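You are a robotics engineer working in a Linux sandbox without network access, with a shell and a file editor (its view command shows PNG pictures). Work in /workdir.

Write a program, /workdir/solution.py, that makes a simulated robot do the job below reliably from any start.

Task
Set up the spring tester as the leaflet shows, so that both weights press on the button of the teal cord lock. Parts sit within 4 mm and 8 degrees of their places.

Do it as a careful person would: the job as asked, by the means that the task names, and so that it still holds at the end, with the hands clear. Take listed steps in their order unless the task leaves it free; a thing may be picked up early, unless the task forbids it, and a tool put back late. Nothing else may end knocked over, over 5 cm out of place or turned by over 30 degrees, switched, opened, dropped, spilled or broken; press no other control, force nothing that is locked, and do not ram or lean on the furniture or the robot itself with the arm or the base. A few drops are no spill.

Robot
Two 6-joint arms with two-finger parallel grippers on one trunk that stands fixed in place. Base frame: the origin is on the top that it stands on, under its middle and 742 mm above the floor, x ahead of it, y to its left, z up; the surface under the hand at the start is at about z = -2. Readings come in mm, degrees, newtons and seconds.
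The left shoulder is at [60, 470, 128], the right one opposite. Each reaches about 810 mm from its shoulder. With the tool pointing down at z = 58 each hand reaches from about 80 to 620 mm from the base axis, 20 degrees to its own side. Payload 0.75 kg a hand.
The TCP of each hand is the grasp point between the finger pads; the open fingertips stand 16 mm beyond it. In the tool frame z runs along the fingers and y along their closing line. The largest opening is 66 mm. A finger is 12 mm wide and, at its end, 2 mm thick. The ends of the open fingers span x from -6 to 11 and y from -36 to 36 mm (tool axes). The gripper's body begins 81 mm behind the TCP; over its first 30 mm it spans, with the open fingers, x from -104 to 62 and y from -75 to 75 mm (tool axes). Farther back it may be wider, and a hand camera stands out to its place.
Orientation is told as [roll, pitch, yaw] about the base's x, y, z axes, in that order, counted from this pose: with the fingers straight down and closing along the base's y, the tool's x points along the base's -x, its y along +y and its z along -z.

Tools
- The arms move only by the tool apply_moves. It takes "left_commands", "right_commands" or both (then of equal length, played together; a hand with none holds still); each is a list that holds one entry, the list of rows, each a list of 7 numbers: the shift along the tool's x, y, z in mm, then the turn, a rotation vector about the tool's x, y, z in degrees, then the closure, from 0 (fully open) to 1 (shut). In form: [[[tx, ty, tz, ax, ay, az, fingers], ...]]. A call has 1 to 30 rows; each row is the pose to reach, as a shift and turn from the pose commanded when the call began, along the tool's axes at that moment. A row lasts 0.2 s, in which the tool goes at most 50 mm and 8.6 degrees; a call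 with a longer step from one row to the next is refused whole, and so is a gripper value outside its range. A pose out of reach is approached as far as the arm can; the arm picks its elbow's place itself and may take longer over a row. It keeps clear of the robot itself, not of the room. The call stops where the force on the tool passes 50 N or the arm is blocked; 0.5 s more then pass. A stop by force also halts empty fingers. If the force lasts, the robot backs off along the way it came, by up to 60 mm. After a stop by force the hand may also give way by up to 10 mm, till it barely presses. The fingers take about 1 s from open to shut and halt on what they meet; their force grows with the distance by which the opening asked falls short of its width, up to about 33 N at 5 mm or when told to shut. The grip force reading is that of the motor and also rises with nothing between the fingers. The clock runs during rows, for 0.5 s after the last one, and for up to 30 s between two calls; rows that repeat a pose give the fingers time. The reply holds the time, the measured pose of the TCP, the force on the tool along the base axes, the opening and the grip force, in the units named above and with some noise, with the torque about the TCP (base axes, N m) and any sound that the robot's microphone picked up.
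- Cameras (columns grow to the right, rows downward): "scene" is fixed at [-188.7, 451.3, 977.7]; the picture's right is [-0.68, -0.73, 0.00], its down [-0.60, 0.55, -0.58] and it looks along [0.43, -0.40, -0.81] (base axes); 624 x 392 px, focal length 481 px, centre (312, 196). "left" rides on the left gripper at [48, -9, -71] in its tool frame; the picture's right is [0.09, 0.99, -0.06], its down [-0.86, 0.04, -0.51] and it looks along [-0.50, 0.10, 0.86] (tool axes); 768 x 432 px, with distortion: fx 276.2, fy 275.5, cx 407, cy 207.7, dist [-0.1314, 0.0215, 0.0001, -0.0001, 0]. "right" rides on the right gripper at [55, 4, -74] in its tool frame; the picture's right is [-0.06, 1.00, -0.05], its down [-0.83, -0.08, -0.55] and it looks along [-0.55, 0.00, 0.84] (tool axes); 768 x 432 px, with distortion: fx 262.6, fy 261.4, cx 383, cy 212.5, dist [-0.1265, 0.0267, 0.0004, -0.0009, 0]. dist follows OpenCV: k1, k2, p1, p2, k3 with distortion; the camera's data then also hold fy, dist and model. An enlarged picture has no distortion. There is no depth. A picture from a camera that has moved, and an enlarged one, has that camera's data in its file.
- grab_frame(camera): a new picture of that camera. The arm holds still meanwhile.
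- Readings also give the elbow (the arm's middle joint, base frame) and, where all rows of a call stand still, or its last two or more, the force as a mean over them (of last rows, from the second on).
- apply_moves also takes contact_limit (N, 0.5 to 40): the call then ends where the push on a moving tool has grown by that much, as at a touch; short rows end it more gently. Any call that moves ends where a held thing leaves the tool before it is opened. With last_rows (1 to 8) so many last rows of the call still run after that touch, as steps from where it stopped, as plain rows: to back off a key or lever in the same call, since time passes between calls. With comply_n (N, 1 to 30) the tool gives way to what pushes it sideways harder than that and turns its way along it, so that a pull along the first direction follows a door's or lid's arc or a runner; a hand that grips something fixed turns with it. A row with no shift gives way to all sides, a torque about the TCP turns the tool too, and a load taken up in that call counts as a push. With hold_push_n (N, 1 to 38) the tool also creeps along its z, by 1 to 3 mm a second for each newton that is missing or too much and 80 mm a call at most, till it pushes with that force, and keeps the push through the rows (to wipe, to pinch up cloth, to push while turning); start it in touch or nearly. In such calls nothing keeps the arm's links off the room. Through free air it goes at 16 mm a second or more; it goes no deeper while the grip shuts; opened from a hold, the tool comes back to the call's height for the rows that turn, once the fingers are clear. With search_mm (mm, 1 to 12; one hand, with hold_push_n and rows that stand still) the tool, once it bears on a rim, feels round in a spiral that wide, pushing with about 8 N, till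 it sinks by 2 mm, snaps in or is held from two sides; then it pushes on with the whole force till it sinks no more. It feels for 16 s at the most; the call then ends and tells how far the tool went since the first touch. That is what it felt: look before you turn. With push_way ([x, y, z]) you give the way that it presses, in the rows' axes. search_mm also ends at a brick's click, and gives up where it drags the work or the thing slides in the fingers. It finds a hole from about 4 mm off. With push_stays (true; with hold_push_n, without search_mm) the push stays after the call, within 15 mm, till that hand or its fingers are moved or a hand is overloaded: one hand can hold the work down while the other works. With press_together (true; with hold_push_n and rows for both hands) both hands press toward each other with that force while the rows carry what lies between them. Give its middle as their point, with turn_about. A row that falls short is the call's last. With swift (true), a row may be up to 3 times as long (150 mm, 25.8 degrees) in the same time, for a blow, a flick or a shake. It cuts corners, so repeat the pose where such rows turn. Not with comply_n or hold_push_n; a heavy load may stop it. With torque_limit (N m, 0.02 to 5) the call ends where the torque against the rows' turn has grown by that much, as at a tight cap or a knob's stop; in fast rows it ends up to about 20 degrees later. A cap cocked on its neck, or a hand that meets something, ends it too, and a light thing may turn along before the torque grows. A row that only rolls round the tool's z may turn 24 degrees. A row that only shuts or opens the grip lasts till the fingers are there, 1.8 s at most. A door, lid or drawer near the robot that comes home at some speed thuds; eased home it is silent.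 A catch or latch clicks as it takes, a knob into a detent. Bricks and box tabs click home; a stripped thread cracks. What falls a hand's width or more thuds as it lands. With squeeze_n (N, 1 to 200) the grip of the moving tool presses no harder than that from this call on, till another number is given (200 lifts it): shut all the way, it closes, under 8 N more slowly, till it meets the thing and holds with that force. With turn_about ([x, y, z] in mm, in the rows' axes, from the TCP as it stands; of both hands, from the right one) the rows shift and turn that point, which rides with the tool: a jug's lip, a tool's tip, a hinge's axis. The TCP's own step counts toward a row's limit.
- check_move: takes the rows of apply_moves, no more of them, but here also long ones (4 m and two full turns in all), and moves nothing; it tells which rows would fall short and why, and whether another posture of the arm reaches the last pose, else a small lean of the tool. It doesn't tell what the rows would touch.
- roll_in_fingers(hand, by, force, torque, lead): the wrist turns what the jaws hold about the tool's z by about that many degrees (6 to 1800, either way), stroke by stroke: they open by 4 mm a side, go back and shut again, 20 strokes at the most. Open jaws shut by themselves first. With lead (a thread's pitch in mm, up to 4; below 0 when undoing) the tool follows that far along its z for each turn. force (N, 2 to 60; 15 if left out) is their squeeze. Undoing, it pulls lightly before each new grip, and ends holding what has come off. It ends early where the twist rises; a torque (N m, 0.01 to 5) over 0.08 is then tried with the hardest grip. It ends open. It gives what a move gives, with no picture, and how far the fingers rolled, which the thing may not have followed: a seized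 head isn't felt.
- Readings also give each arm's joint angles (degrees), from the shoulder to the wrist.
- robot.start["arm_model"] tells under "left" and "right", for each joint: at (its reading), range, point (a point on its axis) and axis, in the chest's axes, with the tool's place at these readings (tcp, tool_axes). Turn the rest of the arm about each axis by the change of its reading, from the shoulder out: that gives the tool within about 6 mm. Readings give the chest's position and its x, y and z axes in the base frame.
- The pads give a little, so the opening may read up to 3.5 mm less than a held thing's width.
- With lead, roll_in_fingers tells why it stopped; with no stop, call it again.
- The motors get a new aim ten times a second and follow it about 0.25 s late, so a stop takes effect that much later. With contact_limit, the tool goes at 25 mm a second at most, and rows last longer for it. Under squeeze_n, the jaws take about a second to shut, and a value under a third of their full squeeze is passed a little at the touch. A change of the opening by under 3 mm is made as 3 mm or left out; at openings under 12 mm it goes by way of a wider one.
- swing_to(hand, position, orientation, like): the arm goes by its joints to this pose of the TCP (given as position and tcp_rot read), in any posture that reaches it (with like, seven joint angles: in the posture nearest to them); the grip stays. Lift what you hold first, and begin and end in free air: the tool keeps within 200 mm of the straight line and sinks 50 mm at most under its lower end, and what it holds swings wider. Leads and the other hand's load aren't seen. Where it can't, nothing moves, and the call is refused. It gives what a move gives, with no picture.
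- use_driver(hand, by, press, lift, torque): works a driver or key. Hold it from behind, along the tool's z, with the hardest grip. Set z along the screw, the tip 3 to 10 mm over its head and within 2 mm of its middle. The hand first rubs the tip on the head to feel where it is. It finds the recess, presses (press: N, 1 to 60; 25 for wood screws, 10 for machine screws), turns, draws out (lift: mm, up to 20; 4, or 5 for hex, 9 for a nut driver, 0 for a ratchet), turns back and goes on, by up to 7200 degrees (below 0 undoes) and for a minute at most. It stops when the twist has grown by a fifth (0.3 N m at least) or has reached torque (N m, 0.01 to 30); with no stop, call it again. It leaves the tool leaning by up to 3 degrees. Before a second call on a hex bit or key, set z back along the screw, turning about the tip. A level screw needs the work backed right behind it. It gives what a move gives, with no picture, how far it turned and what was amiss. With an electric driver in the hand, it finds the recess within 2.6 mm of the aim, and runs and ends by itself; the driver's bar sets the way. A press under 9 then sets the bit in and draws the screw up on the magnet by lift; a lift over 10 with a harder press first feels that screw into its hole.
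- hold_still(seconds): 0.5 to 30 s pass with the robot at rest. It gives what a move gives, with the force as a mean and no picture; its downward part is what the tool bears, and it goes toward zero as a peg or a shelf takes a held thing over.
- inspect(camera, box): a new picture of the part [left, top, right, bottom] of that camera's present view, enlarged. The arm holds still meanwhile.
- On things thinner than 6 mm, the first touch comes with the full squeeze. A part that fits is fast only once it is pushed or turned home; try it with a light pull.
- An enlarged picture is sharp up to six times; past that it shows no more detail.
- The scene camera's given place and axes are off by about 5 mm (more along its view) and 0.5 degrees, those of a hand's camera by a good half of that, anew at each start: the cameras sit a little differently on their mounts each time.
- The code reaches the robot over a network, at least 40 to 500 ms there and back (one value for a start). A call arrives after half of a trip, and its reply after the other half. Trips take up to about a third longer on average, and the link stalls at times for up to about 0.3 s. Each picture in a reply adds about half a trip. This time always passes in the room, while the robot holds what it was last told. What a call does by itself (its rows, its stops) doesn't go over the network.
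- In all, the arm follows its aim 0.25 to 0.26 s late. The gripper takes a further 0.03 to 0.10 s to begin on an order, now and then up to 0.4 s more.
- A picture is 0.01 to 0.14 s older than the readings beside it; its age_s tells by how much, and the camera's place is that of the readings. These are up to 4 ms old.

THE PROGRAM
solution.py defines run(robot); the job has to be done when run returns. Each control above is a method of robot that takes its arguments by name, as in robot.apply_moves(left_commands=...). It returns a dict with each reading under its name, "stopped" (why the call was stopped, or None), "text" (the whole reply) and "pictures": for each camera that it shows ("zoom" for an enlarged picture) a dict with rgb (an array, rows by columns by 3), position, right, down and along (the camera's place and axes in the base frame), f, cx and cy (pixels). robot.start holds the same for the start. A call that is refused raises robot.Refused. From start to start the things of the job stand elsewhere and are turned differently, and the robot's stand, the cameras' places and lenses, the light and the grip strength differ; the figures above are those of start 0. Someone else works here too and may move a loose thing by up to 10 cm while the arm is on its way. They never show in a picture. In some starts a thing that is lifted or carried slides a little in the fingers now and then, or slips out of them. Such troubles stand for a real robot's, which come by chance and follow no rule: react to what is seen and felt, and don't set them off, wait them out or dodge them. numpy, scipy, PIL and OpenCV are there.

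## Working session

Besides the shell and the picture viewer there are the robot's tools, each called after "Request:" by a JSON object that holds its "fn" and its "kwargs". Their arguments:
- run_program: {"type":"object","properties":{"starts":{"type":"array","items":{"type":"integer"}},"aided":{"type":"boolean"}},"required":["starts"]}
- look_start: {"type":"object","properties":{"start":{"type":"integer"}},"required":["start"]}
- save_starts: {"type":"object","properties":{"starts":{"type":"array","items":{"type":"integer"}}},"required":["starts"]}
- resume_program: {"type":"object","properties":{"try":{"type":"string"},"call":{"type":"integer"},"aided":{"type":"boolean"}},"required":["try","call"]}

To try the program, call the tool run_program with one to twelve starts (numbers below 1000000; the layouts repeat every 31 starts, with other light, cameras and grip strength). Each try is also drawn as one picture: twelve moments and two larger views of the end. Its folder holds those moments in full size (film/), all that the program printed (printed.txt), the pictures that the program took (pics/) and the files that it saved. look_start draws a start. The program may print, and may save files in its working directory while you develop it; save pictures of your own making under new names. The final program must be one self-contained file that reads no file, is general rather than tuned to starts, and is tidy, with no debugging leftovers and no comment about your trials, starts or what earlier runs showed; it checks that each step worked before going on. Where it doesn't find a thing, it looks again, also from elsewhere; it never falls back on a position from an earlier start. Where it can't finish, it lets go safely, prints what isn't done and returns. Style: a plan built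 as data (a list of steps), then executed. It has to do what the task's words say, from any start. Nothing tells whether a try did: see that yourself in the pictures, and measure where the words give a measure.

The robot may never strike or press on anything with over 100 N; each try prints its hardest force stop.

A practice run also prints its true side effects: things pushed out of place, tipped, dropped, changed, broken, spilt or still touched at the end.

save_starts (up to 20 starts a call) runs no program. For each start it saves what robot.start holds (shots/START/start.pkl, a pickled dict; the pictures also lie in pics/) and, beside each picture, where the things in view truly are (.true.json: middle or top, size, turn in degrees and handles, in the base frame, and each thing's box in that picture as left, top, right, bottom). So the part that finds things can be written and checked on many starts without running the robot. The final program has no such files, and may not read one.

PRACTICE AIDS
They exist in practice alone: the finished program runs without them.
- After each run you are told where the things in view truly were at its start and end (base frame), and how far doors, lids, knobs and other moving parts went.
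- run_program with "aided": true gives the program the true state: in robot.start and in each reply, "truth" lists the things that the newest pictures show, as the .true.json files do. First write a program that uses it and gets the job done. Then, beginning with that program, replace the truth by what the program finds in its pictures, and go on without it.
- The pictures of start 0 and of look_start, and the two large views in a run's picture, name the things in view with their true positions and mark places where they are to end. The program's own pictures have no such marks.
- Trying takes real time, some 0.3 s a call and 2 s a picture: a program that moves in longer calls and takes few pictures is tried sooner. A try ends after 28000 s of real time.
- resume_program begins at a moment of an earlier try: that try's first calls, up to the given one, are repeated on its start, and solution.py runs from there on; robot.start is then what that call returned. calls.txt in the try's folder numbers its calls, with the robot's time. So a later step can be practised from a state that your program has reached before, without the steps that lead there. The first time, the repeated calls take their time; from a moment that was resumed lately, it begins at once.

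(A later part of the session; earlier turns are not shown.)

```bash
cd /workdir && cat src/f_job.py
```

```text
# ---------------------------------------------------------------- the job

# How far a thing may be from where it is expected: three shifts and three turns.
UNCALIBRATED = (12, 12, 12, 3, 3, 6)
SPOTTED = (6, 6, 4, 1, 1, 8)
FALLEN = (6, 6, 5, 4, 4, 8)
KNOWN = (3, 3, 4, 0.6, 0.6, 3)
SWAYING = (3, 3, 3, 2, 2, 1)
JUST_SEEN = (1, 1, 0.5, 0.1, 0.1, 0.5)
SEATED = (1.5, 1.5, 3, 2, 2, 2)
HELD_FAST = (1, 0.7, 1, 0.5, 1, 0.5)
SLIPPED = (2.5, 0.7, 2.5, 1, 4, 1)
# How far an arm may be from its readings: six joint angles, then the camera's shifts and turns.
ARM_DOUBT = np.array([1.5, 0.5, 0.5, 4, 1.5, 1.7, 2.5, 2.5, 2.5, 0.25, 0.25, 0.25])
# The least scores of a thing: where it is expected, after a long search, and at first sight.
CONFIRMED, LIKELY, SURE = 0.33, 0.48, 0.58


def score_of(sighting):
    return sighting.score


class Job:
    def __init__(self, robot):
        self.robot = robot
        self.arms = [Arm(robot, "left"), Arm(robot, "right")]
        self.world = World(self.arms)
        self.arm = self.arms[0]  # the one at work; the other waits at its side
        self.aimed = (self.arm, self.arm.q)  # where it was last sent
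        self.kind, self.holder, self.seat, self.depth = None, None, None, 0.0  # the fitting at hand
        self.held, self.grip, self.width = None, None, 0.0  # the thing in the fingers, its pose in the tool, its width
        self.origin = None  # where it was picked up

    # ---- moving

    def hand(self):
        """Balls that fill the working hand and what it holds."""
        if self.held is None:
            return hand_balls(self.arm.opening)
        points = carry(self.grip, self.held.shape.edges(100 * X, 12)[0])
        return np.vstack([hand_balls(self.width), np.insert(points, 3, 3.0, axis=1)])

    def go(self, tool):
        self.aimed = (self.arm, self.arm.solve(tool))
        way = self.world.route(self.arm, tool, self.hand(), self.held)
        if way is None:
            raise Trouble(f"the {self.arm.side} arm has no clear way")
        self.arm.glide(way)
        if norm((self.arm.tool() - tool)[:3, 3]) > 15:
            raise Trouble(f"the {self.arm.side} arm fell short of its goal")

    def visit(self, tools, merits):
        """Goes to the best of some tool poses that there is a clear way to, and tells which it is."""
        for best in np.argsort(-merits)[:8]:
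            if self.world.route(self.arm, tools[best], self.hand(), self.held) is not None:
                break
        self.go(tools[best])
        return best

    def rise(self, height):
        start = self.arm.tool()
        self.arm.follow(np.array([self.arm.raised(self.arm.q, start[2, 3] + up)
                                  for up in height * np.linspace(0, 1, int(height / 6) + 3)[1:] ** 1.5]))

    def use(self, arm):
        if arm is not self.arm:
            self.go(self.arm.home)
            self.arm = arm

    def park_both(self):
        for arm in sorted(self.arms, key=lambda arm: -arm.tool()[2, 3]):
            self.arm = arm
            arm.bend_elbow()
            self.go(arm.home)

    # ---- looking

    def look(self, shape=None, pose=None, margin=12):
        """A picture from the working hand: enlarged round a shape, or whole."""
        arm, points = self.arm, None
        arm.come_to_rest()
        if shape is not None:
            points = (carry(pose, shape.corners)[:, None] + box(*[(-margin, margin)] * 2, [0])).reshape(-1, 3)
        picture = self.robot.inspect(camera=arm.side, box=arm.window(points))["pictures"]["zoom"]
        if self.held:
            self.held.pose = arm.tool() @ self.grip
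        view = View(picture, arm.tool() @ arm.mount, (finger_shape(arm.opening), arm.tool()), arm.greens)
        if shape is None:
            view.sample_green()
        return view

    def sight(self, thing, doubt):
        """Measures a thing where it is expected, and tells whether it is there."""
        view, others, sightings = self.look(thing.shape, thing.pose), self.world.solids(thing), []
        for farther in np.outer((0, -1, 1), doubt[2] * unit(thing.middle() - view.camera[:3, 3])):
            sightings.append(view.locate(thing.kind, shift(farther) @ thing.pose, shift(thing.middle()), doubt, others))
            if sightings[0].score > SURE:
                break
        sighting = max(sightings, key=score_of)
        if sighting.score > CONFIRMED:
            self.world.note(thing, sighting)
        return sighting.score > CONFIRMED

    def suspects(self, view, kind, yaws=(0, 180)):
        """For each place in a whole picture where a thing of a kind may be, its possible poses, marked if fallen."""
        world = self.world
        seats = [self.goal(), shift(self.depth * Z) @ self.goal()] if kind is self.kind else []
        if kind is POST and world.rack.score:
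            seats += list(world.rack.pose @ shift(RACK_HOLES))
        for pose in seats:
            if view.shows(carry(pose, np.outer((0.3, 1), kind.shape.height * Z))).all():
                yield [(pose, False)]
        for place, yaw in itertools.islice(view.patches(kind, world.table + kind.deck - 3), 4):
            lift = world.top_at(place, kind) - world.table
            place = place + world.table * Z + lift * (view.camera[:3, 3] - place) / view.camera[2, 3]
            yield [(kind.lying(rest, yaw + more, place), number > 0) for number, rest in enumerate(kind.rests)
                   for more in (yaws if abs(turn(rest)[0, 2]) > 0.1 else kind.headings)]

    def examine(self, kind, guesses, doubt):
        """The best fit among the guesses at one place, in an enlarged picture."""
        view = self.look(kind.shape, guesses[0][0], 20)
        others = self.world.solids(*self.world.loose(kind))
        sightings = []
        for guess, fallen in guesses:
            pose = guess
            for _ in range(2):
                pivot = shift(carry(pose, kind.shape.middle))
                sighting = view.locate(kind, pose, pivot, FALLEN if fallen else doubt, others)
                pose = sighting.pose
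                if sighting.score < 0.15:
                    break
            score = sighting.score * (0.85 if fallen else 1) * min(1, sighting.share / 0.55) + 0.12 * kind.plain
            afloat = carry(pose, kind.shape.corners)[:, 2].min() - carry(guess, kind.shape.corners)[:, 2].min()
            sightings.append(sighting._replace(score=score - (afloat / (9 * doubt[2])) ** 2))
        return max(sightings, key=score_of)

    def scan(self, view, effort, earlier):
        """Looks in a whole picture for what is missing.

        Effort 1 tries more poses; effort 2 also takes poorer fits, the `earlier` ones of this search included.
        """
        world = self.world
        yaws, least = range(0, 360, 180 if effort < 1 else 30), SURE if effort < 2 else LIKELY
        for kind in dict.fromkeys(thing.kind for thing in world.things if not thing.score):
            earlier[kind] += [self.examine(kind, guesses, SPOTTED) for guesses in self.suspects(view, kind, yaws)
                              if all(rival.score < 0.7 for rival in world.rivals(kind, guesses[0][0]))]
            for sighting in sorted(earlier[kind], key=score_of, reverse=True):
                missing = [thing for thing in world.loose(kind) if not thing.score]
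                rivals = world.rivals(kind, sighting.pose)
                convincing = sighting.score > max([least, *map(score_of, rivals)])
                if missing and convincing and not world.is_mistaken(kind, sighting.pose):
                    world.note(missing[0], sighting)
                    for rival in rivals:
                        rival.score = 0.0

    def sweep(self, arms, near=None):
        """Yields whole pictures, each of where most is still unseen, and the share that has never been seen."""
        world = self.world
        places = box(range(40, 560, 20), range(-480, 450, 20), [world.table])
        places = places[TRUNK.gap(places) > 10]
        need, fresh = np.ones(len(places)), np.ones(len(places), bool)
        if near is not None:
            need = 0.003 + np.exp(-(norm((places - near)[:, :2], axis=1) / 110) ** 2)
        aims = box(range(100, 500, 75), range(-350, 351, 100), [world.table])
        choices = []
        for arm in arms:
            tools, costs = world.vantages(arm, aims, 370, self.hand(), self.held)
            cameras = tools @ arm.mount
            rays = places - cameras[:, None, :3, 3]
            right, down, along = np.moveaxis(rays @ cameras[:, :3, :3], 2, 0)
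            tips = carry(inverse(arm.mount), carry(self.grip, self.held.shape.corners) if self.held else [PINCH])
            wide, high = arm.lens["cx"] / arm.lens["f"], arm.lens["cy"] / arm.lens["f"]
            sees = ((abs(right) < 0.8 * wide * along) & (down > -0.78 * high * along)
                    & (down < (min(tips[:, 1] / tips[:, 2]) - 0.1) * along) & (unit(rays)[..., 2] < -0.76))
            choices.append((arm, tools, costs, sees))
        for _ in range(24):
            gains = [sees @ need / (4 + costs + 0.005 * arm.travel(tools) + 3 * (arm is not self.arm))
                     for arm, tools, costs, sees in choices]
            which = np.argmax([gain.max() for gain in gains])
            arm, tools, costs, sees = choices[which]
            self.use(arm)
            if not self.held and arm.opening < WIDEST - 5:
                arm.fingers(WIDEST)
            best = self.visit(tools, gains[which])
            need[sees[best]] *= 0.1
            fresh &= ~sees[best]
            costs += 4 * (norm((tools - tools[best])[:, :3, 3], axis=1) < 60)
            yield self.look(), fresh.mean()

    def seek(self, thing):
        """Searches for a thing and its like, first round where it was last seen."""
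        alike, earlier = self.world.loose(thing.kind), defaultdict(list)
        for lost in alike + [self.world.rack] * (thing.kind is POST):
            lost.score = 0.0
        views = self.sweep([self.arm] if self.held else self.arms, None if thing.pose is None else thing.middle())
        for number, (view, _) in enumerate(views):
            self.scan(view, number // 3, earlier)
            if (all if number < 12 else any)(lost.score for lost in alike):
                return
        raise Trouble(f"the {thing.kind.name} is nowhere to be seen")

    def spot_base(self, view):
        sightings = [self.examine(BASE, guesses, UNCALIBRATED) for guesses in self.suspects(view, BASE)]
        return max((sighting for sighting in sightings if sighting.score > 0.55), key=score_of, default=None)

    def calibrate(self):
        """Learns the joints' and cameras' errors and the table's height by viewing the base from many sides."""
        world, records = self.world, []
        sighting = next(filter(None, (self.spot_base(view) for view, _ in self.sweep(self.arms, 200 * X))), None)
        if sighting is None:
            raise Trouble("the base is nowhere to be seen")
        world.note(world.base, sighting)

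        def adopt(values):
            for arm, errors in zip(self.arms, values[:24].reshape(2, 12) * ARM_DOUBT):
                arm.offsets, arm.mount = errors[:6], arm.told_mount @ nudge(errors[6:])
            world.base.pose = frame(turn(values[27] * Z), values[24:27])

        def misfit(values):
            adopt(values)
            return np.concatenate([values[:24], [values[26] / 10]] + [
                weight @ as_six(inverse(world.base.pose @ pivot) @ arm.tool(q) @ arm.mount @ seen @ pivot)
                for arm, q, seen, pivot, weight in records])

        values = np.concatenate([np.zeros(24), sighting.pose[:3, 3], [heading(sighting.pose[:3, 0])]])
        for arm in sorted(self.arms, key=lambda arm: arm is not self.arm):
            self.use(arm)
            visited = []
            for distance in (320, 260, *[230] * 12):
                tools, costs = world.vantages(arm, world.base.middle(), distance, self.hand())
                novelty = [norm((arm.solve(tools) - q) * (1, 1, 1, 1, 1, 0.4), axis=1) for q in visited]
                self.visit(tools, np.min(novelty or [0], 0) / 25 - costs)
                visited.append(arm.q)
                sighting = self.spot_base(self.look())
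                if sighting:
                    pivot = inverse(sighting.pose) @ shift(carry(sighting.pose, BASE.shape.middle))
                    spread = inverse(sighting.certainty) + np.diag([0.16] * 3 + [0.06] * 3)
                    weight = np.linalg.cholesky(inverse(spread)).T
                    records.append((arm, arm.q, inverse(arm.tool() @ arm.mount) @ sighting.pose, pivot, weight))
                    values = least_squares(misfit, values, loss="soft_l1", f_scale=2.0, ftol=1e-4).x
                    adopt(values)
                    world.table = values[26]
                    errors = norm(misfit(values)[25:].reshape(-1, 6), axis=1)
                    if sum(error < 6 for error, record in zip(errors, records) if record[0] is arm) >= 8:
                        break
            else:
                raise Trouble(f"the {arm.side} hand's views of the base disagree")

    def survey(self):
        """Finds all the parts and the obstacles."""
        earlier = defaultdict(list)
        for number, (view, unseen) in enumerate(self.sweep(self.arms)):
            self.scan(view, number // 4 - 2, earlier)
            self.world.map_table(view)
            if unseen < 0.04 and all(thing.score for thing in self.world.things):
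                break
        self.world.map_obstacles()

    # ---- handling

    def hover(self, thing, tool):
        """The pose straight above a grasp from which the fingertips are clear of the thing."""
        return shift((carry(thing.pose, thing.shape.corners)[:, 2].max() - carry(tool, PINCH)[2] + 22) * Z) @ tool

    def goal(self):
        return self.holder.pose @ self.seat

    def choose(self, travel):
        """The part to fetch and the way to take it. One that lies at the seat comes first."""
        parts = self.world.loose(self.kind)
        if not all(thing.score for thing in parts):
            self.seek(min(parts, key=score_of))
        parts = [thing for thing in parts if norm((thing.middle() - self.goal()[:3, 3])[:2]) < 60] or parts
        thing, move = min(((thing, self.world.plan(thing, self.goal(), self.depth + 15, travel)) for thing in parts),
                          key=lambda option: option[1].cost)
        if not np.isfinite(move.cost):
            thing.score = 0.0
            raise Trouble(f"no hand can get at the {thing.kind.name}")
        return thing, move

    def approach(self):
        """Brings a hand over a part, looking and planning again until the plan holds from close by."""
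        world, looks = self.world, 0
        for _ in range(7):
            thing, move = self.choose(travel=0.002 * max(looks ** 3, 1))
            above = self.hover(thing, move.tool)
            if looks and move.arm is self.arm and abs(as_six(inverse(self.arm.tool()) @ above)).max() < 9:
                return thing, move
            self.use(move.arm)
            if abs(self.arm.opening - move.width - SPARE) > 3:
                self.arm.fingers(move.width + SPARE)
            self.go(above)
            looks += 1
            if not self.sight(thing, KNOWN):
                thing.score, looks = 0.0, 0
            for other in world.things:
                if looks and other is not thing and other.score and other.seat is None and other.shape.gap(
                        carry(inverse(other.pose) @ move.tool, PINCH)) < move.width / 2 + 25:
                    self.sight(other, KNOWN)
        raise Trouble(f"the {thing.kind.name} is not where it is seen from afar")

    def take(self, thing, move):
        arm, above = self.arm, self.hover(thing, move.tool)
        arm.settle(above, within=1.2)
        arm.line(move.tool, step=6)
        arm.settle(move.tool, within=0.7)
        arm.fingers(move.width - 2, rows=5)
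        arm.fingers(0)
        self.held, self.grip, self.width, self.origin = thing, inverse(arm.tool()) @ thing.pose, move.width, thing.pose
        self.check_grip()
        arm.load = thing.kind.weight
        self.rise(above[2, 3] - move.tool[2, 3])
        self.measure_grip()

    def check_grip(self):
        if not -4 < self.arm.opening - self.width < 1.5:
            raise Trouble(f"the fingers do not hold the {self.held.kind.name}")

    def measure_grip(self):
        """Sees how the held thing sits in the fingers now."""
        self.check_grip()
        thing = self.held
        view = self.look(thing.shape, self.arm.tool() @ self.grip)
        pivot = self.arm.tool() @ shift(PINCH)

        def slipped(x, z, tip, doubt=SLIPPED):
            pose = pivot @ nudge(np.array([x, 0, z, 0, tip, 0])) @ inverse(pivot) @ thing.pose
            return view.locate(thing.kind, pose, pivot, doubt, self.world.solids(thing))

        sighting = slipped(0, 0, 0, HELD_FAST)
        for slips in (box([0], [0], (0, -8, 8)), box((-7, 0, 7), (-7, 0, 7), range(-45, 46, 15))):
            sighting = max([sighting, *itertools.starmap(slipped, slips)], key=lambda sighting: sighting.support)
            if sighting.score > LIKELY:
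                break
        if sighting.score < CONFIRMED:
            raise Trouble(f"the {thing.kind.name} can't be made out in the fingers")
        thing.pose, self.grip = sighting.pose, inverse(self.arm.tool()) @ sighting.pose

    def tool_for(self, goal, rise):
        """Among the like poses of the held thing at a goal, the one that suits the arm best."""
        poses = goal @ np.array(self.held.kind.spins)
        tools = poses @ inverse(self.grip)
        costs = self.world.access(self.arm, tools, self.width, self.held, rise) + 0.001 * self.arm.travel(tools)
        return poses[costs.argmin()], costs.min()

    def release(self):
        """Opens the fingers and draws them up clear of what they held."""
        arm, thing = self.arm, self.held
        thing.pose, self.held, arm.load = arm.tool() @ self.grip, None, 0.0
        arm.fingers(self.width + SPARE, rows=4)
        self.rise((self.hover(thing, arm.tool()) - arm.tool())[2, 3])

    def wiggle(self, tool):
        """Circles round a pose under a light push, so that chamfers can draw the held thing in."""
        phase = np.linspace(0, 1, 22)
        circle = 1.5 * np.sin(np.pi * phase)[:, None] * turns_about(2, 900 * phase)[..., 0]
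        self.arm.follow(self.arm.solve(shift(circle) @ tool), press=3.0)

    def lower(self, tool_at, heights):
        """Steps down through heights until something holds the hand up, and tells the height reached."""
        for height in heights:
            self.arm.line(tool_at(height), step=4)
            lag = (self.arm.tool() - tool_at(height))[2, 3]
            if lag > 4.5:
                break
        return height + lag

    def put_down(self, goal):
        pose, _ = self.tool_for(goal, 30)
        self.go(shift(30 * Z) @ pose @ inverse(self.grip))
        self.measure_grip()
        tool = pose @ inverse(self.grip)
        self.lower(lambda height: shift(height * Z) @ tool, np.arange(12, -20, -2.5))
        self.release()

    def insert(self):
        """Lines the held thing up by eye over its seat, and lowers it in."""
        arm, thing, base, holder, depth = self.arm, self.held, self.world.base, self.holder, self.depth
        for _ in range(3):
            pose, cost = self.tool_for(self.goal(), depth + 15)
            if not np.isfinite(cost):
                self.set_aside()
                raise Trouble(f"the {thing.kind.name} can't reach its seat as it is held")
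            before = holder.pose
            self.go(aloft(pose @ inverse(self.grip), depth + 15, thing.kind))
            if not self.sight(holder, KNOWN if holder is base else SWAYING):
                self.seek(base)
            elif norm((holder.pose - before)[:3, 3]) < 10:
                break
        else:
            raise Trouble(f"the {holder.kind.name} is not where it is seen from afar")
        seat = inverse(before) @ pose

        def tool_at(height):
            return holder.pose @ shift((height + thing.kind.short) * Z) @ seat @ inverse(self.grip)

        self.measure_grip()
        arm.line(tool_at(depth + 15), step=8, free=True)
        arm.line(tool_at(depth + 5), step=4, free=True)
        if holder is base:
            self.sight(base, JUST_SEEN)
        self.measure_grip()
        mating = box((-42, 42) if thing.kind is BRIDGE else [0], [0], [0])
        arm.settle(tool_at(depth + 2.5), within=0.6, points=carry(self.grip, mating), tries=8)
        heights = np.array([*np.arange(depth, max(depth - 7, 0.5), -2), *np.arange(depth - 11, 3, -7), -0.5])
        height = self.lower(tool_at, heights)
        for _ in range(2):
            if height > 1.8:
                self.wiggle(tool_at(height - 1))
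                height = self.lower(tool_at, heights[heights < height - 2])
        if height > 3:
            arm.line(tool_at(depth + 6), step=4)
            raise Trouble(f"the {thing.kind.name} caught on the rim")
        self.release()
        self.rise(max(tool_at(depth + 10)[2, 3] - arm.tool()[2, 3], 1))
        self.sight(holder, JUST_SEEN if holder is base else SWAYING)
        thing.pose = holder.pose @ seat

    def is_seated(self, thing):
        error = inverse(self.goal()) @ thing.pose
        off = carry(error, thing.shape.middle) - thing.shape.middle
        return norm(off[:2]) < 3 and abs(off[2]) < 3.5 and min(
            angle_between(error[:3, 2], spin[:3, 2]) for spin in thing.kind.spins) < 6

    def fit(self, kind, x, z, depth):
        """Fetches a part, lowers it by `depth` to its place on the base or the rod, and sees that it sits there."""
        world, thing = self.world, self.held
        self.kind, self.seat, self.depth = kind, shift((x, 0, z)), depth
        self.holder = world.rod if kind is WEIGHT else world.base
        for _ in range(6):
            if self.held is None:
                thing, move = self.approach()
                if self.is_seated(thing):
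                    break
                self.take(thing, move)
                if move.goal is not None:
                    self.put_down(move.goal)
                    continue
            self.insert()
            if self.sight(thing, SEATED) and self.is_seated(thing):
                break
        else:
            raise Trouble(f"the {kind.name} is not seen in its seat")
        world.attach(thing, self.holder, x, z)

    def check_tester(self):
        """Looks in under the bridge: the cord lock has to be there, with the loaded rod standing on its button."""
        world, base, rod = self.world, self.world.base, self.world.rod
        lock = carry(base.pose, box((-2, 0, 2), (-2, 0, 2), range(33, 42)))
        tools, costs = world.vantages(self.arm, lock[-1], 230, self.hand())
        across = unit((tools @ self.arm.mount)[:, :3, 3] - lock[-1]) @ base.pose[:3, 1]
        self.visit(tools, 30 * abs(across) - costs)
        if not (self.sight(base, KNOWN) and self.sight(rod, SEATED)) or abs(rod.seat[2, 3] - 42) > 3.5:
            raise Trouble("the loaded rod is not seen at the button's height")
        view = self.look(base.shape, base.pose)
        if LOCK.colour(*view.at(view.tints, view.project(lock)).T).mean() < 0.15:
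            raise Trouble("the cord lock is not seen under the rod")

    def set_aside(self):
        """Lays what the hand holds down on a clear stretch of the table, or else where it came from."""
        if self.held:
            options = [self.tool_for(pose, 30) for pose in self.world.free_poses(self.held)]
            pose, cost = min(options, key=lambda option: option[1], default=(None, np.inf))
            self.put_down(pose if np.isfinite(cost) else self.origin)

    def recover(self, failures):
        """Draws the hand up. It opens if it has lost what it held, and gives up a hold that keeps failing."""
        self.world.shunned.append(self.aimed)
        if self.held and not -4 < self.arm.opening - self.width < 1.5:
            self.held.pose, self.held.score = self.arm.tool() @ self.grip, 0.0
            self.held, self.arm.load = None, 0.0
            self.arm.fingers(min(max(self.arm.opening, self.width) + SPARE, WIDEST))
        if self.arm.tool()[2, 3] < 220:
            self.rise(40)
        if failures % 3 == 0:
            self.set_aside()


Step = namedtuple("Step", "name action details", defaults=[()])
PLAN = [
    Step("raise both hands", Job.park_both),
    Step("measure the arms against the base", Job.calibrate),
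    Step("find the parts", Job.survey),
    Step("nest into the base's pocket", Job.fit, (NEST, 0, 12, 6)),
    Step("cord lock into the nest, button up", Job.fit, (LOCK, 0, 20, 8)),
    Step("first post into the base", Job.fit, (POST, -42, 8.5, 9.5)),
    Step("second post into the base", Job.fit, (POST, 42, 8.5, 9.5)),
    Step("bridge onto the posts", Job.fit, (BRIDGE, 0, 58, 9.5)),
    Step("push rod through the bridge", Job.fit, (ROD, 0, 43.5, 28.5)),
    Step("first weight onto the rod", Job.fit, (WEIGHT, 0, 41, 50)),
    Step("second weight onto the rod", Job.fit, (WEIGHT, 0, 59, 32)),
    Step("check the tester from the side", Job.check_tester),
    Step("take both hands away", Job.park_both),
]


def attempt(job, step, tries=7):
    """Does a step, recovering and trying again where it fails, and tells whether it worked."""
    job.world.shunned.clear()
    for number in range(tries):
        try:
            if number:
                job.recover(number)
            step.action(job, *step.details)
            return True
        except (Trouble, job.robot.Refused) as trouble:
            print(f"{step.name}: {trouble}")
    return False


def run(robot):
    job = Job(robot)
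    for number, step in enumerate(PLAN):
        if not attempt(job, step):
            attempt(job, Step("lay the part down", Job.set_aside), 2)
            attempt(job, PLAN[-1], 2)
            print("Not done: " + "; ".join(step.name for step in PLAN[number:]))
            return
    print("The spring tester is set up.")
```

```bash
cd /workdir && cat src/a_geom.py src/b_arm.py; cat dev/debug_tail.py; cat dev/lib.py; cat build.sh
```

```text
"""Sets up the spring tester: nest, cord lock, two posts, bridge, push rod and two weights.

The steps are listed in PLAN, at the end of this file. The arms' readings are first corrected against
the tester's base; parts are then found by fitting their edges to the hand cameras' pictures, and each
is measured on the table, in the fingers and in its seat.

Units are mm, degrees and newtons. A pose is a 4 x 4 matrix in the base frame.
"""
import itertools
from collections import defaultdict, namedtuple
from dataclasses import dataclass, replace
from functools import cached_property

import cv2
import numpy as np
from scipy.optimize import least_squares
from scipy.spatial import ConvexHull
from scipy.spatial.transform import Rotation

# ---------------------------------------------------------------- geometry

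X, Y, Z = np.eye(3)
TOOL_DOWN = np.diag([-1.0, 1.0, -1.0])
norm = np.linalg.norm


class Trouble(Exception):
    """A step did not work out."""


def unit(v):
    return v / (norm(v, axis=-1, keepdims=True) + 1e-12)


def turn(vector):
    return cv2.Rodrigues(np.radians(np.asarray(vector, float)))[0]


def turn_vector(matrix):
    return Rotation.from_matrix(matrix[..., :3, :3]).as_rotvec(degrees=True)


def turns_about(axis, angles):
    """Rotation matrices about coordinate axis 0, 1 or 2, for an array of angles."""
    c, s = np.cos(np.radians(angles)), np.sin(np.radians(angles))
    out = np.zeros(np.shape(angles) + (3, 3))
    i, j = (axis + 1) % 3, (axis + 2) % 3
    out[..., axis, axis] = 1
    out[..., i, i], out[..., j, j], out[..., i, j], out[..., j, i] = c, c, -s, s
    return out


def frame(axes=np.eye(3), origin=(0, 0, 0)):
    out = np.zeros(np.broadcast_shapes(np.shape(axes)[:-2], np.shape(origin)[:-1]) + (4, 4))
    out[..., :3, :3], out[..., :3, 3], out[..., 3, 3] = axes, origin, 1
    return out


def shift(vector):
    return frame(origin=vector)


def nudge(six):
    return frame(turn(six[3:]), six[:3])


def as_six(pose):
    return np.concatenate([pose[..., :3, 3], turn_vector(pose)], -1)


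def inverse(pose):
    return np.linalg.inv(pose)


def carry(pose, points):
    return np.asarray(points) @ pose[:3, :3].T + pose[:3, 3]


def angle_between(a, b):
    return np.degrees(np.arccos(np.clip((unit(a) * unit(b)).sum(-1), -1, 1)))


def heading(v):
    return np.degrees(np.arctan2(v[..., 1], v[..., 0]))


def box(xs, ys, zs):
    return np.stack(np.meshgrid(xs, ys, zs, indexing="ij"), -1).reshape(-1, 3).astype(float)


def between(a, b, count):
    """Poses on the straight way from a (left out) to b."""
    step = as_six(inverse(a) @ b)
    return np.array([a @ nudge(step * k / count) for k in range(1, count + 1)])


# ---------------------------------------------------------------- arms

WIDEST = 66.0
FLANGE = np.array([[0.0, 0, 1], [0, 1, 0], [-1, 0, 0]])
STIFFNESS = np.array([0.9, 2.4, 2.6, 1.5, 1.5, 0.25])  # N m per degree that a joint lags
SAG = 0.14  # degrees of lag per N m of the arm's own weight
FRICTION = np.array([0.25, 0.15, 0.15, 0.1, 0.13, 0.3])  # degrees of lag without load
LOAD_FRICTION = 0.07  # and per N m of load
LOWEST, HIGHEST = np.array([[-130, -125, 14, -150, 14, -168], [130, -11, 150, 150, 122, 168]])


class Arm:
    """One arm. `q` holds the motors' angles; `offsets` turns them into the links' true angles."""

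    def __init__(self, robot, side):
        self.robot, self.side = robot, side
        model = robot.start["arm_model"][side]
        points = np.array(model["point"] + [model["tcp"]]) + robot.start["chest position"]
        self.shoulder = points[1]
        self.lengths = norm(np.diff(points[[1, 3, 5, 7]], axis=0), axis=1)
        self.home = frame(TOOL_DOWN, (320, 0.9 * self.shoulder[1], 330))
        self.offsets = np.zeros(6)
        self.factors = np.tile([0.0, 1.1, 1.0, 0.85], (6, 1))  # for each joint, of the terms of its lag
        self.doubts = np.tile(np.diag([0.1, 0.3, 0.2, 0.3]) ** 2, (6, 1, 1))
        self.take(robot.start)
        self.lens = robot.start["pictures"][side]
        self.told_mount = inverse(self.chain(self.q)[0]) @ camera_pose(self.lens)
        self.mount = self.told_mount
        self.command = None
        self.resting = False
        self.closure = 0.0
        self.load = 0.0
        self.greens = []  # the table's colour in the pictures of this hand's camera

    def chain(self, q):
        """The tool's pose, and a point and the axis of each joint."""
        q = np.asarray(q, float)
        axes, place, points, directions = np.eye(3), self.shoulder + 0 * q[..., :3], [], []
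        for joint, (axis, length) in enumerate(zip((2, 1, 1, 0, 1, 0), (0, *self.lengths[:2], 0, 0, self.lengths[2]))):
            axes = axes @ turns_about(axis, q[..., joint])
            points.append(place)
            directions.append(axes[..., axis])
            place = place + length * axes[..., 0]
        return frame(axes @ FLANGE, place), np.stack(points, -2), np.stack(directions, -2)

    def angles(self, pose):
        """Link angles for tool poses; the elbow's is 0 where a pose is out of reach."""
        upper, fore, hand = self.lengths
        wrist = pose[..., :3, 3] - hand * pose[..., :3, 2] - self.shoulder
        waist = heading(wrist)
        bend = np.arccos(np.clip(((wrist ** 2).sum(-1) - upper ** 2 - fore ** 2) / (2 * upper * fore), -1, 1))
        lift = -np.degrees(np.arctan2(wrist[..., 2], norm(wrist[..., :2], axis=-1))
                           + np.arctan2(fore * np.sin(bend), upper + fore * np.cos(bend)))
        bend = np.degrees(bend)
        rest = np.swapaxes(turns_about(2, waist) @ turns_about(1, lift + bend), -1, -2) @ pose[..., :3, :3] @ FLANGE.T
        wrists = np.degrees([np.arctan2(rest[..., 1, 0], -rest[..., 2, 0]), np.arccos(np.clip(rest[..., 0, 0], -1, 1)),
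                             np.arctan2(rest[..., 0, 1], rest[..., 0, 2])])
        return np.stack([waist, lift, bend, *wrists], -1)

    def tool(self, q=None):
        return self.chain((self.q if q is None else q) + self.offsets)[0]

    def solve(self, pose):
        return self.angles(pose) - self.offsets

    def travel(self, poses):
        """How far the joints, all together, have to turn to reach each pose."""
        return abs(self.solve(poses) - self.q).sum(-1)

    def body(self, q, hand):
        """Centres and radii of balls that fill the arm, and of the `hand` balls that ride with the tool."""
        pose, points, axes = self.chain(q + self.offsets)
        upper, fore = points[:, 2:3] - self.shoulder, points[:, 3:4] - points[:, 2:3]
        spine = 0.96 * upper - 0.19 * np.cross(axes[:, 1:2], upper)  # the upper arm is cranked
        centres = [self.shoulder + spine * np.c_[[0.5, 0.75, 1]], points[:, 2:3] + fore * np.c_[np.linspace(0, 1, 6)],
                   hand[:, :3] @ np.swapaxes(pose[:, :3, :3], 1, 2) + pose[:, None, :3, 3]]
        return np.concatenate(centres, 1), np.concatenate([[30] * 3, [38] * 6, hand[:, 3]])

    def raised(self, q, height, inward=0.0):
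        """A posture like q, with the tool at least that high and drawn toward the shoulder."""
        pose = self.tool(q)
        pose[2, 3] = max(pose[2, 3], height)
        wrist = pose[:3, 3] - self.lengths[2] * pose[:3, 2] - self.shoulder
        excess = norm(wrist[:2]) - np.sqrt(max(595 ** 2 - wrist[2] ** 2, 1))
        pose[:2, 3] -= unit(wrist[:2]) * max(inward, excess)
        return np.clip(self.solve(pose), LOWEST, HIGHEST)

    def window(self, points=None):
        """The box in the camera's picture that holds the points, or the whole picture."""
        size = np.array(np.shape(self.lens["rgb"])[1::-1])
        if points is None:
            return [0, 0, *size.tolist()]
        local = carry(inverse(self.tool() @ self.mount), points)
        flat = np.clip(local[:, :2] / np.maximum(local[:, 2:], 1), -2, 2)
        square, (k1, k2) = (flat ** 2).sum(1, keepdims=True), self.lens.get("dist", (0, 0))[:2]
        bent = flat * (1 + k1 * square + k2 * square ** 2)
        pixels = np.clip(bent * self.lens["f"] + (self.lens["cx"], self.lens["cy"]), 0, size)
        extent = size * max(*np.ptp(pixels, axis=0) / size, 1 / 6)
        corner = np.clip((pixels.min(0) + pixels.max(0) - extent) / 2, 0, size - extent)
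        return np.concatenate([corner, corner + extent]).astype(int).tolist()

    def torques(self, q, force, point=(0, 0, 0)):
        """Joint torques (N m) of a force on a point given in the tool's frame."""
        pose, points, axes = self.chain(q)
        lever = (pose @ np.append(point, 1))[..., None, :3] - points
        return (axes * np.cross(lever, force)).sum(-1) / 1000

    def own_weight(self, q):
        _, points, axes = self.chain(q)
        total = self.torques(q, -9.8 * Z, (-9, 0, -120))
        for joint, weight in ((1, 7.8), (2, 7.4)):
            lever = points[..., joint:joint + 2, :].mean(-2, keepdims=True) - points
            total = total + (axes * np.cross(lever, -weight * Z)).sum(-1) / 1000 * (np.arange(6) <= joint)
        return total

    def take(self, reply):
        axes = Rotation.from_euler("xyz", reply[self.side + "_tcp_rot"], degrees=True).as_matrix() @ TOOL_DOWN
        self.q = self.angles(frame(axes, reply[self.side + "_position"]))
        self.opening, self.readings = reply[self.side + "_gripper_width"], reply[self.side + "_joint angles"]
        self.reply = reply

    def lags(self, q, ways):
        """The terms by which each joint trails its aim: a constant, friction, its own weight and the load."""
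        weight, burden = self.own_weight(q), self.torques(q, -self.load * Z)
        rub = FRICTION + LOAD_FRICTION * abs(weight + burden)
        return np.stack([np.ones_like(rub), rub * ways, -SAG * weight, -burden / STIFFNESS], -1)

    def learn(self, target, ways):
        """Refines the lags' factors, with a Kalman filter, from where a move through free air has ended."""
        terms = self.lags(target, ways) * abs(ways)[:, None]
        self.doubts[:, 0, 0] += 0.025 ** 2
        spread = (self.doubts @ terms[..., None])[..., 0]
        gain = spread / ((spread * terms).sum(1, keepdims=True) + 0.15 ** 2)
        self.factors += gain * np.clip(target - self.q, -0.3, 0.3)[:, None]
        self.doubts -= gain[..., None] * spread[:, None]

    def aims(self, path, ways=0.0, press=0.0):
        """Poses to command so that soft, rubbing joints come to `path`, going their `ways`."""
        push = np.reshape(press, (-1, 1)) * self.torques(path, -Z) / STIFFNESS
        return self.chain(path + (self.lags(path, ways) * self.factors).sum(-1) + push)[0]

    def synchronise(self):
        """Rows count from the commanded pose, so give the arm a known one where it stands."""
        aim = self.aims(self.q[None])[0]
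        orientation = Rotation.from_matrix(aim[:3, :3] @ TOOL_DOWN).as_euler("xyz", degrees=True)
        try:
            self.take(self.robot.swing_to(hand=self.side, position=aim[:3, 3].tolist(),
                                          orientation=orientation.tolist(), like=self.readings))
            self.command = aim
        except self.robot.Refused:
            if self.command is None:
                self.command = self.chain(self.q)[0]

    def send(self, aims, closures=None):
        if self.command is None or norm((self.command - self.chain(self.q)[0])[:3, 3]) > 30:
            self.synchronise()
        self.resting = False
        closures = np.full(len(aims), self.closure) if closures is None else closures
        for first in range(0, len(aims), 30):
            part = slice(first, first + 30)
            rows = np.column_stack([as_six(inverse(self.command) @ aims[part]), closures[part]])
            self.take(self.robot.apply_moves(**{self.side + "_commands": [rows.tolist()]}))
            self.command, self.closure = aims[part][-1], closures[part][-1]
            if self.reply["stopped"]:
                self.command = None
                raise Trouble(f"the {self.side} arm stopped: {self.reply['stopped']}")

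    def come_to_rest(self):
        for _ in range(6):
            if not self.resting:
                before = self.tool()
                self.take(self.robot.hold_still(seconds=0.5))
                self.resting = norm((self.tool() - before)[:3, 3]) < 0.7

    def follow(self, path, press=0.0, free=False):
        """Runs through joint angles, a row for each, and then takes the strain off the joints."""
        steps = np.diff(np.vstack([self.q, path]), axis=0)
        moving = np.cumsum(abs(steps[::-1]), 0)[::-1] > 0.04
        ways = np.sign(steps) * (moving | (abs(steps).sum(0) > 0.3))
        press = np.broadcast_to(press, len(path))
        self.send(self.aims(np.vstack([path, path[-1], path[-1]]), np.vstack([ways, ways[-1], 0 * ways[-1]]),
                            np.append(press, [press[-1], 0])))
        if free:
            self.learn(path[-1], ways[-1])

    def glide(self, way):
        """Runs along closely spaced postures, starting and ending gently."""
        poses = self.tool(way)
        steps = as_six(inverse(poses[:-1]) @ poses[1:])
        effort = np.cumsum([0, *np.max([norm(steps[:, :3], axis=1) / 24, norm(steps[:, 3:], axis=1) / 4.5,
                                        abs(np.diff(way, axis=0)).max(1) / 6], 0)])
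        marks = effort[-1] * (1 - np.cos(np.linspace(0, np.pi, int(effort[-1]) + 3)[1:])) / 2
        self.follow(np.column_stack([np.interp(marks, effort, joint) for joint in way.T]), free=True)
        if norm((self.tool() - poses[-1])[:3, 3]) > 4.5:  # the robot may have changed the aim to keep clear of itself
            self.synchronise()

    def line(self, goal, step, free=False):
        start = self.tool()
        gap = as_six(inverse(start) @ goal)
        count = int(np.ceil(max(norm(gap[:3]) / step, norm(gap[3:]) / 5, 1)))
        self.follow(self.solve(between(start, goal, count)), free=free)

    def settle(self, goal, within=0.6, points=((0, 0, 14),), tries=6):
        """Steps toward a pose until some points of the tool are that close, height counting less."""
        target = self.solve(goal)
        for _ in range(tries):
            if norm((carry(self.tool(), points) - carry(goal, points)) * (1, 1, 0.5), axis=1).max() < within:
                break
            self.follow(target[None], free=True)

    def bend_elbow(self):
        """A stretched elbow may fold the wrong way, but not while the wrist is at its stop."""
        if self.q[2] < 10:
            tipped = np.array([*self.q[:4], 126, self.q[5]])
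            bent = tipped + (0, -18, 30, 0, 0, 0)
            self.follow(np.vstack([np.linspace(self.q, tipped, 8), np.linspace(tipped, bent, 12)]))

    def fingers(self, opening, rows=1):
        """Opens or shuts the fingers over so many rows and waits for them."""
        closures = np.linspace(1 - min(self.opening / WIDEST, 1), 1 - opening / WIDEST, rows + 1)[1:]
        closures = np.clip(np.append(closures, [closures[-1]] * 2), 0, 1)
        self.send(np.repeat(self.aims(self.q[None]), len(closures), 0), closures)


def camera_pose(picture):
    axes = np.column_stack([picture["right"], picture["down"], picture["along"]])
    return frame(Rotation.from_matrix(axes).as_matrix(), picture["position"])




# ======== dev only
import pickle,time,traceback
np.set_printoptions(suppress=True,precision=2,linewidth=200)
DBG=open('debug.txt','w');REC=[];JOB=[]
def dbg(*a):
    print(*a,file=DBG,flush=True)
def _wrap(cls,name,after=None,before=None):
    f=getattr(cls,name)
    def g(self,*a,**k):
        if before:before(self,*a,**k)
        r=f(self,*a,**k)
        if after:after(self,r,*a,**k)
        return r
    setattr(cls,name,g)
def _sh(s): return s.__dict__.setdefault('_t',(s.pieces,s.lines,s.rings,s.sleeves))
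TN={'base':'tester base','rack':'tester rack','bridge':'guide bridge','weight':'ring weight','push rod':'push rod','nest':'brass nest','post':'tester post','cord lock':'cord lock'}
class _Robot:
    def __init__(s,r): s.r=r;s.n=0;s.truth=None
    def __getattr__(s,k):
        f=getattr(s.r,k)
        if k in('start','Refused'):return f
        def g(**a):
            s.n+=1;r=f(**a);s.last=r
            if k=='inspect':s.truth=r.get('truth')
            if r['stopped'] or 'ound' in r['text']:dbg('   !!',s.n,r['stopped'],[l for l in r['text'].split('\n') if 'ound' in l])
            return r
        return g
def _look(job,view,*a,**k):
    p=dict(job.robot.last['pictures']['zoom']);p.pop('rgb')
    view.rec=dict(n=job.robot.n,pic=p,camera=view.camera,tool=job.arm.tool(),opening=job.arm.opening,side=job.arm.side,q=job.arm.q,fits=[],truth=job.robot.truth,table=job.world.table,wide=not a,greens=list(view.greens));REC.append(view.rec)
def _locate(view,s,shape,pose,pivot,doubt,blockers=()):
    view.rec['fits'].append(dict(kind=shape.name,start=pose,pivot=pivot,doubt=doubt,pose=s.pose,score=s.score,support=s.support,shape=_sh(shape.shape),blockers=[(_sh(b),p) for b,p in blockers]))
def terr(kind,pose):
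    m=carry(pose,{'cord lock':8*Z,'base':9*Z}.get(kind.name,kind.shape.middle))
    c=[m-x['centre'] for x in JOB[0].robot.truth or () if x['name']==TN[kind.name]]
    return 'at '+str(m.round(1))+' z'+str(pose[:3,2])+(' err '+str(min(c,key=norm).round(1)) if c else '')
def _sight(job,r,thing,doubt,*a,**k):
    f=max(REC[-1]['fits'],key=lambda f:f['score']);P=f['pivot']
    dbg('   sight',job.robot.n,thing.kind.name,r,round(f['score'],2),as_six(inverse(P)@f['pose']@inverse(f['start'])@P),terr(thing.kind,f['pose']))
_wrap(Job,'look',_look);_wrap(View,'locate',_locate);_wrap(Job,'sight',_sight)
_wrap(Job,'examine',lambda j,s,kind,*a:dbg('   examine',j.robot.n,kind.name,round(s.score,2),terr(kind,s.pose)))
_wrap(Job,'measure_grip',lambda j,r,*a,**k:dbg('   grip',j.robot.n,len(REC[-1]['fits']),round(max(REC[-1]['fits'],key=lambda f:f['support'])['score'],2),as_six(shift(-PINCH)@j.grip@inverse(j._g)@shift(PINCH)),j.arm.opening,terr(j.held.kind,j.held.pose)),lambda j,*a,**k:setattr(j,'_g',j.grip))
_wrap(Job,'go',lambda j,r,T:dbg('  go',j.robot.n,j.arm.side,T[:3,3].round(),j.arm.q.round(),'off',(j.arm.tool()-T)[:3,3].round(1)))
_wrap(Arm,'settle',lambda a,r,T,*x,**k:dbg('   settle',a.robot.n-a._n,(a.tool()-T)[:3,3],turn_vector(a.tool()@inverse(T))),lambda a,*x,**k:setattr(a,'_n',a.robot.n))
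_wrap(Arm,'line',lambda a,r,T,*x,**k:dbg('   line',a.robot.n,(a.tool()-T)[:3,3],a.reply[a.side+'_ft_force']))
_wrap(Job,'wiggle',lambda j,r,T,*a:dbg('   wiggle',j.robot.n,(j.arm.tool()-T)[:3,3],j.arm.reply[j.arm.side+'_ft_force']))
_wrap(World,'plan',lambda w,m,t,*a:dbg('  plan',t.kind.name,m.arm.side,round(m.cost,1),'lean',np.degrees(np.arcsin(-m.tool[2,0])).round(),m.arm.solve(m.tool).round(),None if m.goal is None else (m.goal[:3,3],m.goal[:3,2]),round(time.process_time()-w._t,1),'s'),lambda w,*a:setattr(w,'_t',time.process_time()))
_wrap(Job,'seek',None,lambda j,t:dbg('  SEEK',t.kind.name))
_wrap(Job,'__init__',lambda j,*a:JOB.append(j))
MOT=[]
_wrap(Arm,'send',lambda a,r,aims,*x,**k:MOT.append(dict(n=a.robot.n,side=a.side,q0=a._q0,q1=a.q,aims=a.angles(aims),load=a.load,f=a.reply[a.side+'_ft_force'],path=a._path,ways=a._ways)),lambda a,*x,**k:setattr(a,'_q0',a.q))
_wrap(Arm,'aims',None,lambda a,path,ways=0.,*x:(setattr(a,'_path',path),setattr(a,'_ways',ways)))
FAULT=0;DROPPED={}
_follow=Arm.follow;_glide=Arm.glide;FAULTY=()
def _faulty_glide(arm,way):
    job=JOB[0]
    if FAULT and job.held is not None and job.held not in DROPPED and (not FAULTY or job.held.kind.name in FAULTY):
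        rng=np.random.default_rng(int(abs(job.robot.start['left_position'][0])*10)+len(DROPPED)+100*FAULT);DROPPED[job.held]=1
        def follow(path,**k):
            n=rng.integers(2,len(path));p=np.vstack([path,path[-1],path[-1]])[:n+3];c=np.where(np.arange(len(p))<n-1,1,1-(job.width+7)/66)
            dbg('  FAULT',job.held.kind.name,n,len(path),arm.tool(path[n])[:3,3].round())
            try:arm.send(arm.aims(p),c)
            finally:arm.opening=0;arm.closure=c[-1]
            raise Trouble('injected drop')
        arm.follow=follow
        try:_glide(arm,way)
        finally:del arm.follow
    _glide(arm,way)
Arm.glide=_faulty_glide
_ti=Trouble.__init__
def _tinit(s,*a): dbg('  TROUBLE',JOB[0].robot.n,*a);_ti(s,*a)
Trouble.__init__=_tinit
_attempt=attempt
def attempt(job,step,*a):
    dbg('STEP',step.name,'call',job.robot.n,'t',job.arm.reply['time_s'],'cpu',round(time.process_time()))
    if STOP and step.name.startswith(STOP):raise SystemExit
    r=_attempt(job,step,*a)
    if step.action.__name__=='calibrate':
        for a in job.arms:dbg('  CAL',a.side,a.offsets,as_six(inverse(a.told_mount)@a.mount))
        dbg('  CAL base',as_six(job.world.base.pose))
    if step.action.__name__=='survey':
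        dbg('  LEAFLETS',[as_six(p).round() for p in job.world.leaflets])
        w=job.world;SURVEY.update(things=[(t.kind.name,t.pose,t.score) for t in w.things],seen=w.seen.copy(),bare=w.bare.copy(),room=w.room.astype('f2'),leaflets=w.leaflets,table=w.table)
    return r
SURVEY={}
_run=run
def run(robot):
    try:_run(_Robot(robot))
    except SystemExit:pass
    finally:
        j=JOB[0];dbg('END call',j.robot.n,'t',j.arm.reply['time_s'],'cpu',round(time.process_time()))
        pickle.dump(dict(rec=REC,survey=SURVEY,mot=MOT,cal=[(a.offsets,a.mount) for a in j.arms],start=dict(robot.start)),open('log.pkl','wb'))
_wrap(Arm,'synchronise',lambda a,r:dbg('   sync',a.robot.n,a.side,(a.tool()-a._s)[:3,3],a.reply['time_s']-a._ts),lambda a:(setattr(a,'_s',a.tool()),setattr(a,'_ts',a.reply['time_s'])))
import glob,pickle,json,sys,time
for _f in sorted(glob.glob('/workdir/src/*.py')): exec(compile(open(_f).read(),_f,'exec'))
np.set_printoptions(suppress=True,precision=2,linewidth=200)
from PIL import Image
def sv(name,ims,cols=1,scale=1):
    h=max(i.shape[0] for i in ims);w=max(i.shape[1] for i in ims)
    M=np.zeros((h*((len(ims)+cols-1)//cols),w*cols,3),np.uint8)
    for k,i in enumerate(ims):M[k//cols*h:k//cols*h+i.shape[0],k%cols*w:k%cols*w+i.shape[1]]=i
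    if scale!=1:M=cv2.resize(M,None,fx=scale,fy=scale,interpolation=cv2.INTER_AREA)
    Image.fromarray(M).save(name)
def crop(v,shape,pose,size=400,txt='',blockers=(),gamma=.65,dots=True):
    c=v.project(carry(pose,shape.corners));m=(c.min(0)+c.max(0))/2;h=min((c.max(0)-c.min(0)).max()*.58+3,450)
    k=size/2/h;M=np.array([[k,0,size/2-k*m[0]],[0,k,size/2-k*m[1]]])
    im=cv2.warpAffine((255*(v.image/255)**gamma).astype('u1'),M,(size,size),flags=cv2.INTER_CUBIC)
    if dots:
        p,n,_=v.outline(shape,pose,blockers)
        for u in (v.project(carry(pose,p))-m)*k+size/2: cv2.circle(im,tuple(np.round(u*16).astype(int).tolist()),10,(255,0,255),-1,cv2.LINE_AA,4)
    cv2.putText(im,txt,(3,14),0,.45,(255,255,0),1,cv2.LINE_AA)
    return im
KIND={k.name:k for k in(BASE,RACK,BRIDGE,WEIGHT,ROD,NEST,POST,LOCK)}
SH={'tester base':BASE,'brass nest':NEST,'cord lock':LOCK,'tester post':POST,'guide bridge':BRIDGE,'push rod':ROD,'ring weight':WEIGHT,'tester rack':RACK}
SH={k:v.shape for k,v in SH.items()}
def true_pose(x,truth=()):
    sh=SH[x['name']]
    if x['name']=='cord lock':
        b=[t for t in truth if t['name']=='teal lock button']
        ax=-unit(np.array(b[0]['axis'])) if b else -turn(Z*x['yaw'])[:,0]
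        return frame(swing(Z,ax),np.array(x['centre'])-8*ax)
    return frame(turn(Z*x['yaw']),np.array(x['centre'])-sh.middle[2]*Z)
def level(shape,pose): return shift(carry(pose,shape.middle))

def load(run):
    d=glob.glob(f'/workdir/runs/{run}')[0];L=pickle.load(open(d+'/log.pkl','rb'));L['dir']=d;L['by']={r['n']:r for r in L['rec']}
    F=sorted(glob.glob(d+'/pics/*_zoom.png'),key=lambda f:int(f.split('/')[-1].split('_')[0]))
    if len(F)!=len(L['rec']):print('pictures',len(F),len(L['rec']))
    for r,f in zip(L['rec'],F):r['file']=f
    return L
def view_of(L,n):
    r=L['by'][n];p=dict(r['pic']);p['rgb']=np.array(Image.open(r['file']).convert('RGB'))
    return View(p,r['camera'],(finger_shape(r['opening']),r['tool']),r['greens'] if 'greens' in r else [r['green']]),r
def blockers_of(f): return [(KIND[k].shape if isinstance(k,str) else Shape(*k),p) for k,p in f['blockers']]
def kind_of(f): return replace(KIND[f['kind']],shape=Shape(*f['shape'])) if 'shape' in f else KIND[f['kind']]
class Fake:
    def __init__(s,start): s.start=start
def job_of(L):
    j=Job(Fake(L['start']));w=j.world;S=L['survey']
    for a,(o,m) in zip(j.arms,L['cal']):
        a.offsets,a.mount=o,m;a.q=a.solve(frame(TOOL_DOWN,(320,.9*a.shoulder[1],330)))
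    for t,(n,p,s) in zip(w.things,S['things']):t.pose,t.score=p,s
    w.seen,w.bare,w.room,w.leaflets,w.table,w.mapped=S['seen'],S['bare'],S['room'].astype(float),S['leaflets'],S['table'],True
    return j
def swing(a,b): return turn(unit(np.cross(a,b))*angle_between(a,b))
#!/bin/bash
# ./build.sh [debug [stop-at-step]]
cd /workdir
cat src/*.py > solution.py
if [ "$1" = debug ]; then cat dev/debug_tail.py >> solution.py; echo "STOP='$2'" >> solution.py; fi
python3 -c "import runpy;runpy.run_path('solution.py')" && wc -l solution.py
```

```bash
cd /workdir && ls runs | tail -30; ls shots; ls runs/032_start21 runs/032_start21/pics | head -50; cat runs/032_start21/printed.txt; cat runs/032_start25/printed.txt; ls dev tools
```

```text
030_start112
030_start124
030_start125
030_start126
030_start127
030_start128
030_start129
031_start130
031_start131
031_start132
031_start133
031_start134
031_start135
031_start136
031_start137
031_start138
031_start139
031_start140
031_start141
032_start20
032_start21
032_start22
032_start23
032_start24
032_start25
032_start26
032_start27
032_start28
032_start29
032_start30
0
1
10
11
12
13
14
15
16
17
18
19
2
3
31
32
37
4
5
6
62
63
68
7
8
9
runs/032_start21:
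calls.txt
film
film.png
pics
printed.txt
solution.py

runs/032_start21/pics:
000_left.json
000_left.png
000_right.json
000_right.png
000_scene.json
000_scene.png
010_zoom.json
010_zoom.png
011_zoom.json
011_zoom.png
015_zoom.json
015_zoom.png
016_zoom.json
016_zoom.png
020_zoom.json
020_zoom.png
021_zoom.json
021_zoom.png
027_zoom.json
027_zoom.png
028_zoom.json
028_zoom.png
029_zoom.json
029_zoom.png
033_zoom.json
033_zoom.png
034_zoom.json
034_zoom.png
039_zoom.json
039_zoom.png
040_zoom.json
040_zoom.png
046_zoom.json
046_zoom.png
047_zoom.json
047_zoom.png
048_zoom.json
048_zoom.png
053_zoom.json
053_zoom.png
054_zoom.json
measure the arms against the base: the right hand has no room to look from
measure the arms against the base: the right hand has no room to look from
measure the arms against the base: the right hand has no room to look from
measure the arms against the base: the right hand has no room to look from
measure the arms against the base: the right hand has no room to look from
measure the arms against the base: the right hand has no room to look from
measure the arms against the base: the right hand has no room to look from
Not done: measure the arms against the base; find the parts; nest into the base's pocket; cord lock into the nest, button up; first post into the base; second post into the base; bridge onto the posts; push rod through the bridge; first weight onto the rod; second weight onto the rod; check the tester from the side; take both hands away
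nest into the base's pocket: the right arm stopped: stopped in row 17 (right hand): the held thing left the tool; the commanded pose is now the measured one
second post into the base: the fingers do not hold the post
second weight onto the rod: no hand can get at the weight
second weight onto the rod: no hand can get at the weight
second weight onto the rod: the fingers do not hold the weight
The spring tester is set up.
dev:
debug_tail.py
exp_tail.py
fit0.py
joints.py
kin.py
lib.py
obs.pkl
refit.py
solution_v1_run032.py
survey.pkl
t1.py
t10.py
t11.py
t12.py
t13.py
t14.py
t15.py
t2.py
t3.py
t4.py
t5.py
t6.py
t7.py
t8.py
t9.py
tune.py

tools:
brief.py
ed.py
fits.py
log.sh
mont.py
scores.py
slips.py
truths.py
verdict.py
```

Request:
{"fn": "look_start", "kwargs": {"start": 21}}

```text
time_s: 0.0
left_position: [341.4, 339.1, 297.9]
left_tcp_rot: [0.4, 1.0, -0.1]
left_ft_force: [-0.2, -0.7, 0.0]
left_moment: [-0.01, -0.03, -0.05]
left_gripper_width: 66.0
left_finger_force: 0.1
left_joint angles: [24.9, -7.3, 0.0, 84.9, 0.0, 103.5, 24.7]
left_elbow: [79.1, 460.9, 433.1]
right_position: [394.2, -469.6, 201.7]
right_tcp_rot: [-0.1, 1.2, 0.0]
right_ft_force: [0.0, -0.6, -0.6]
right_moment: [0.0, -0.04, 0.01]
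right_gripper_width: 66.0
right_finger_force: 0.1
right_joint angles: [0.1, -3.7, 0.0, 99.4, -0.1, 85.5, 0.1]
right_elbow: [99.9, -470.0, 431.1]
chest position: [0.1, -0.1, 127.9]
chest axes: [[1.0, 0.0, 0.0], [0.0, 1.0, 0.0], [0.0, 0.0, 1.0]]
pictures: runs/033_start21/pics/000_scene.png, runs/033_start21/pics/000_right.png, runs/033_start21/pics/000_left.png
```

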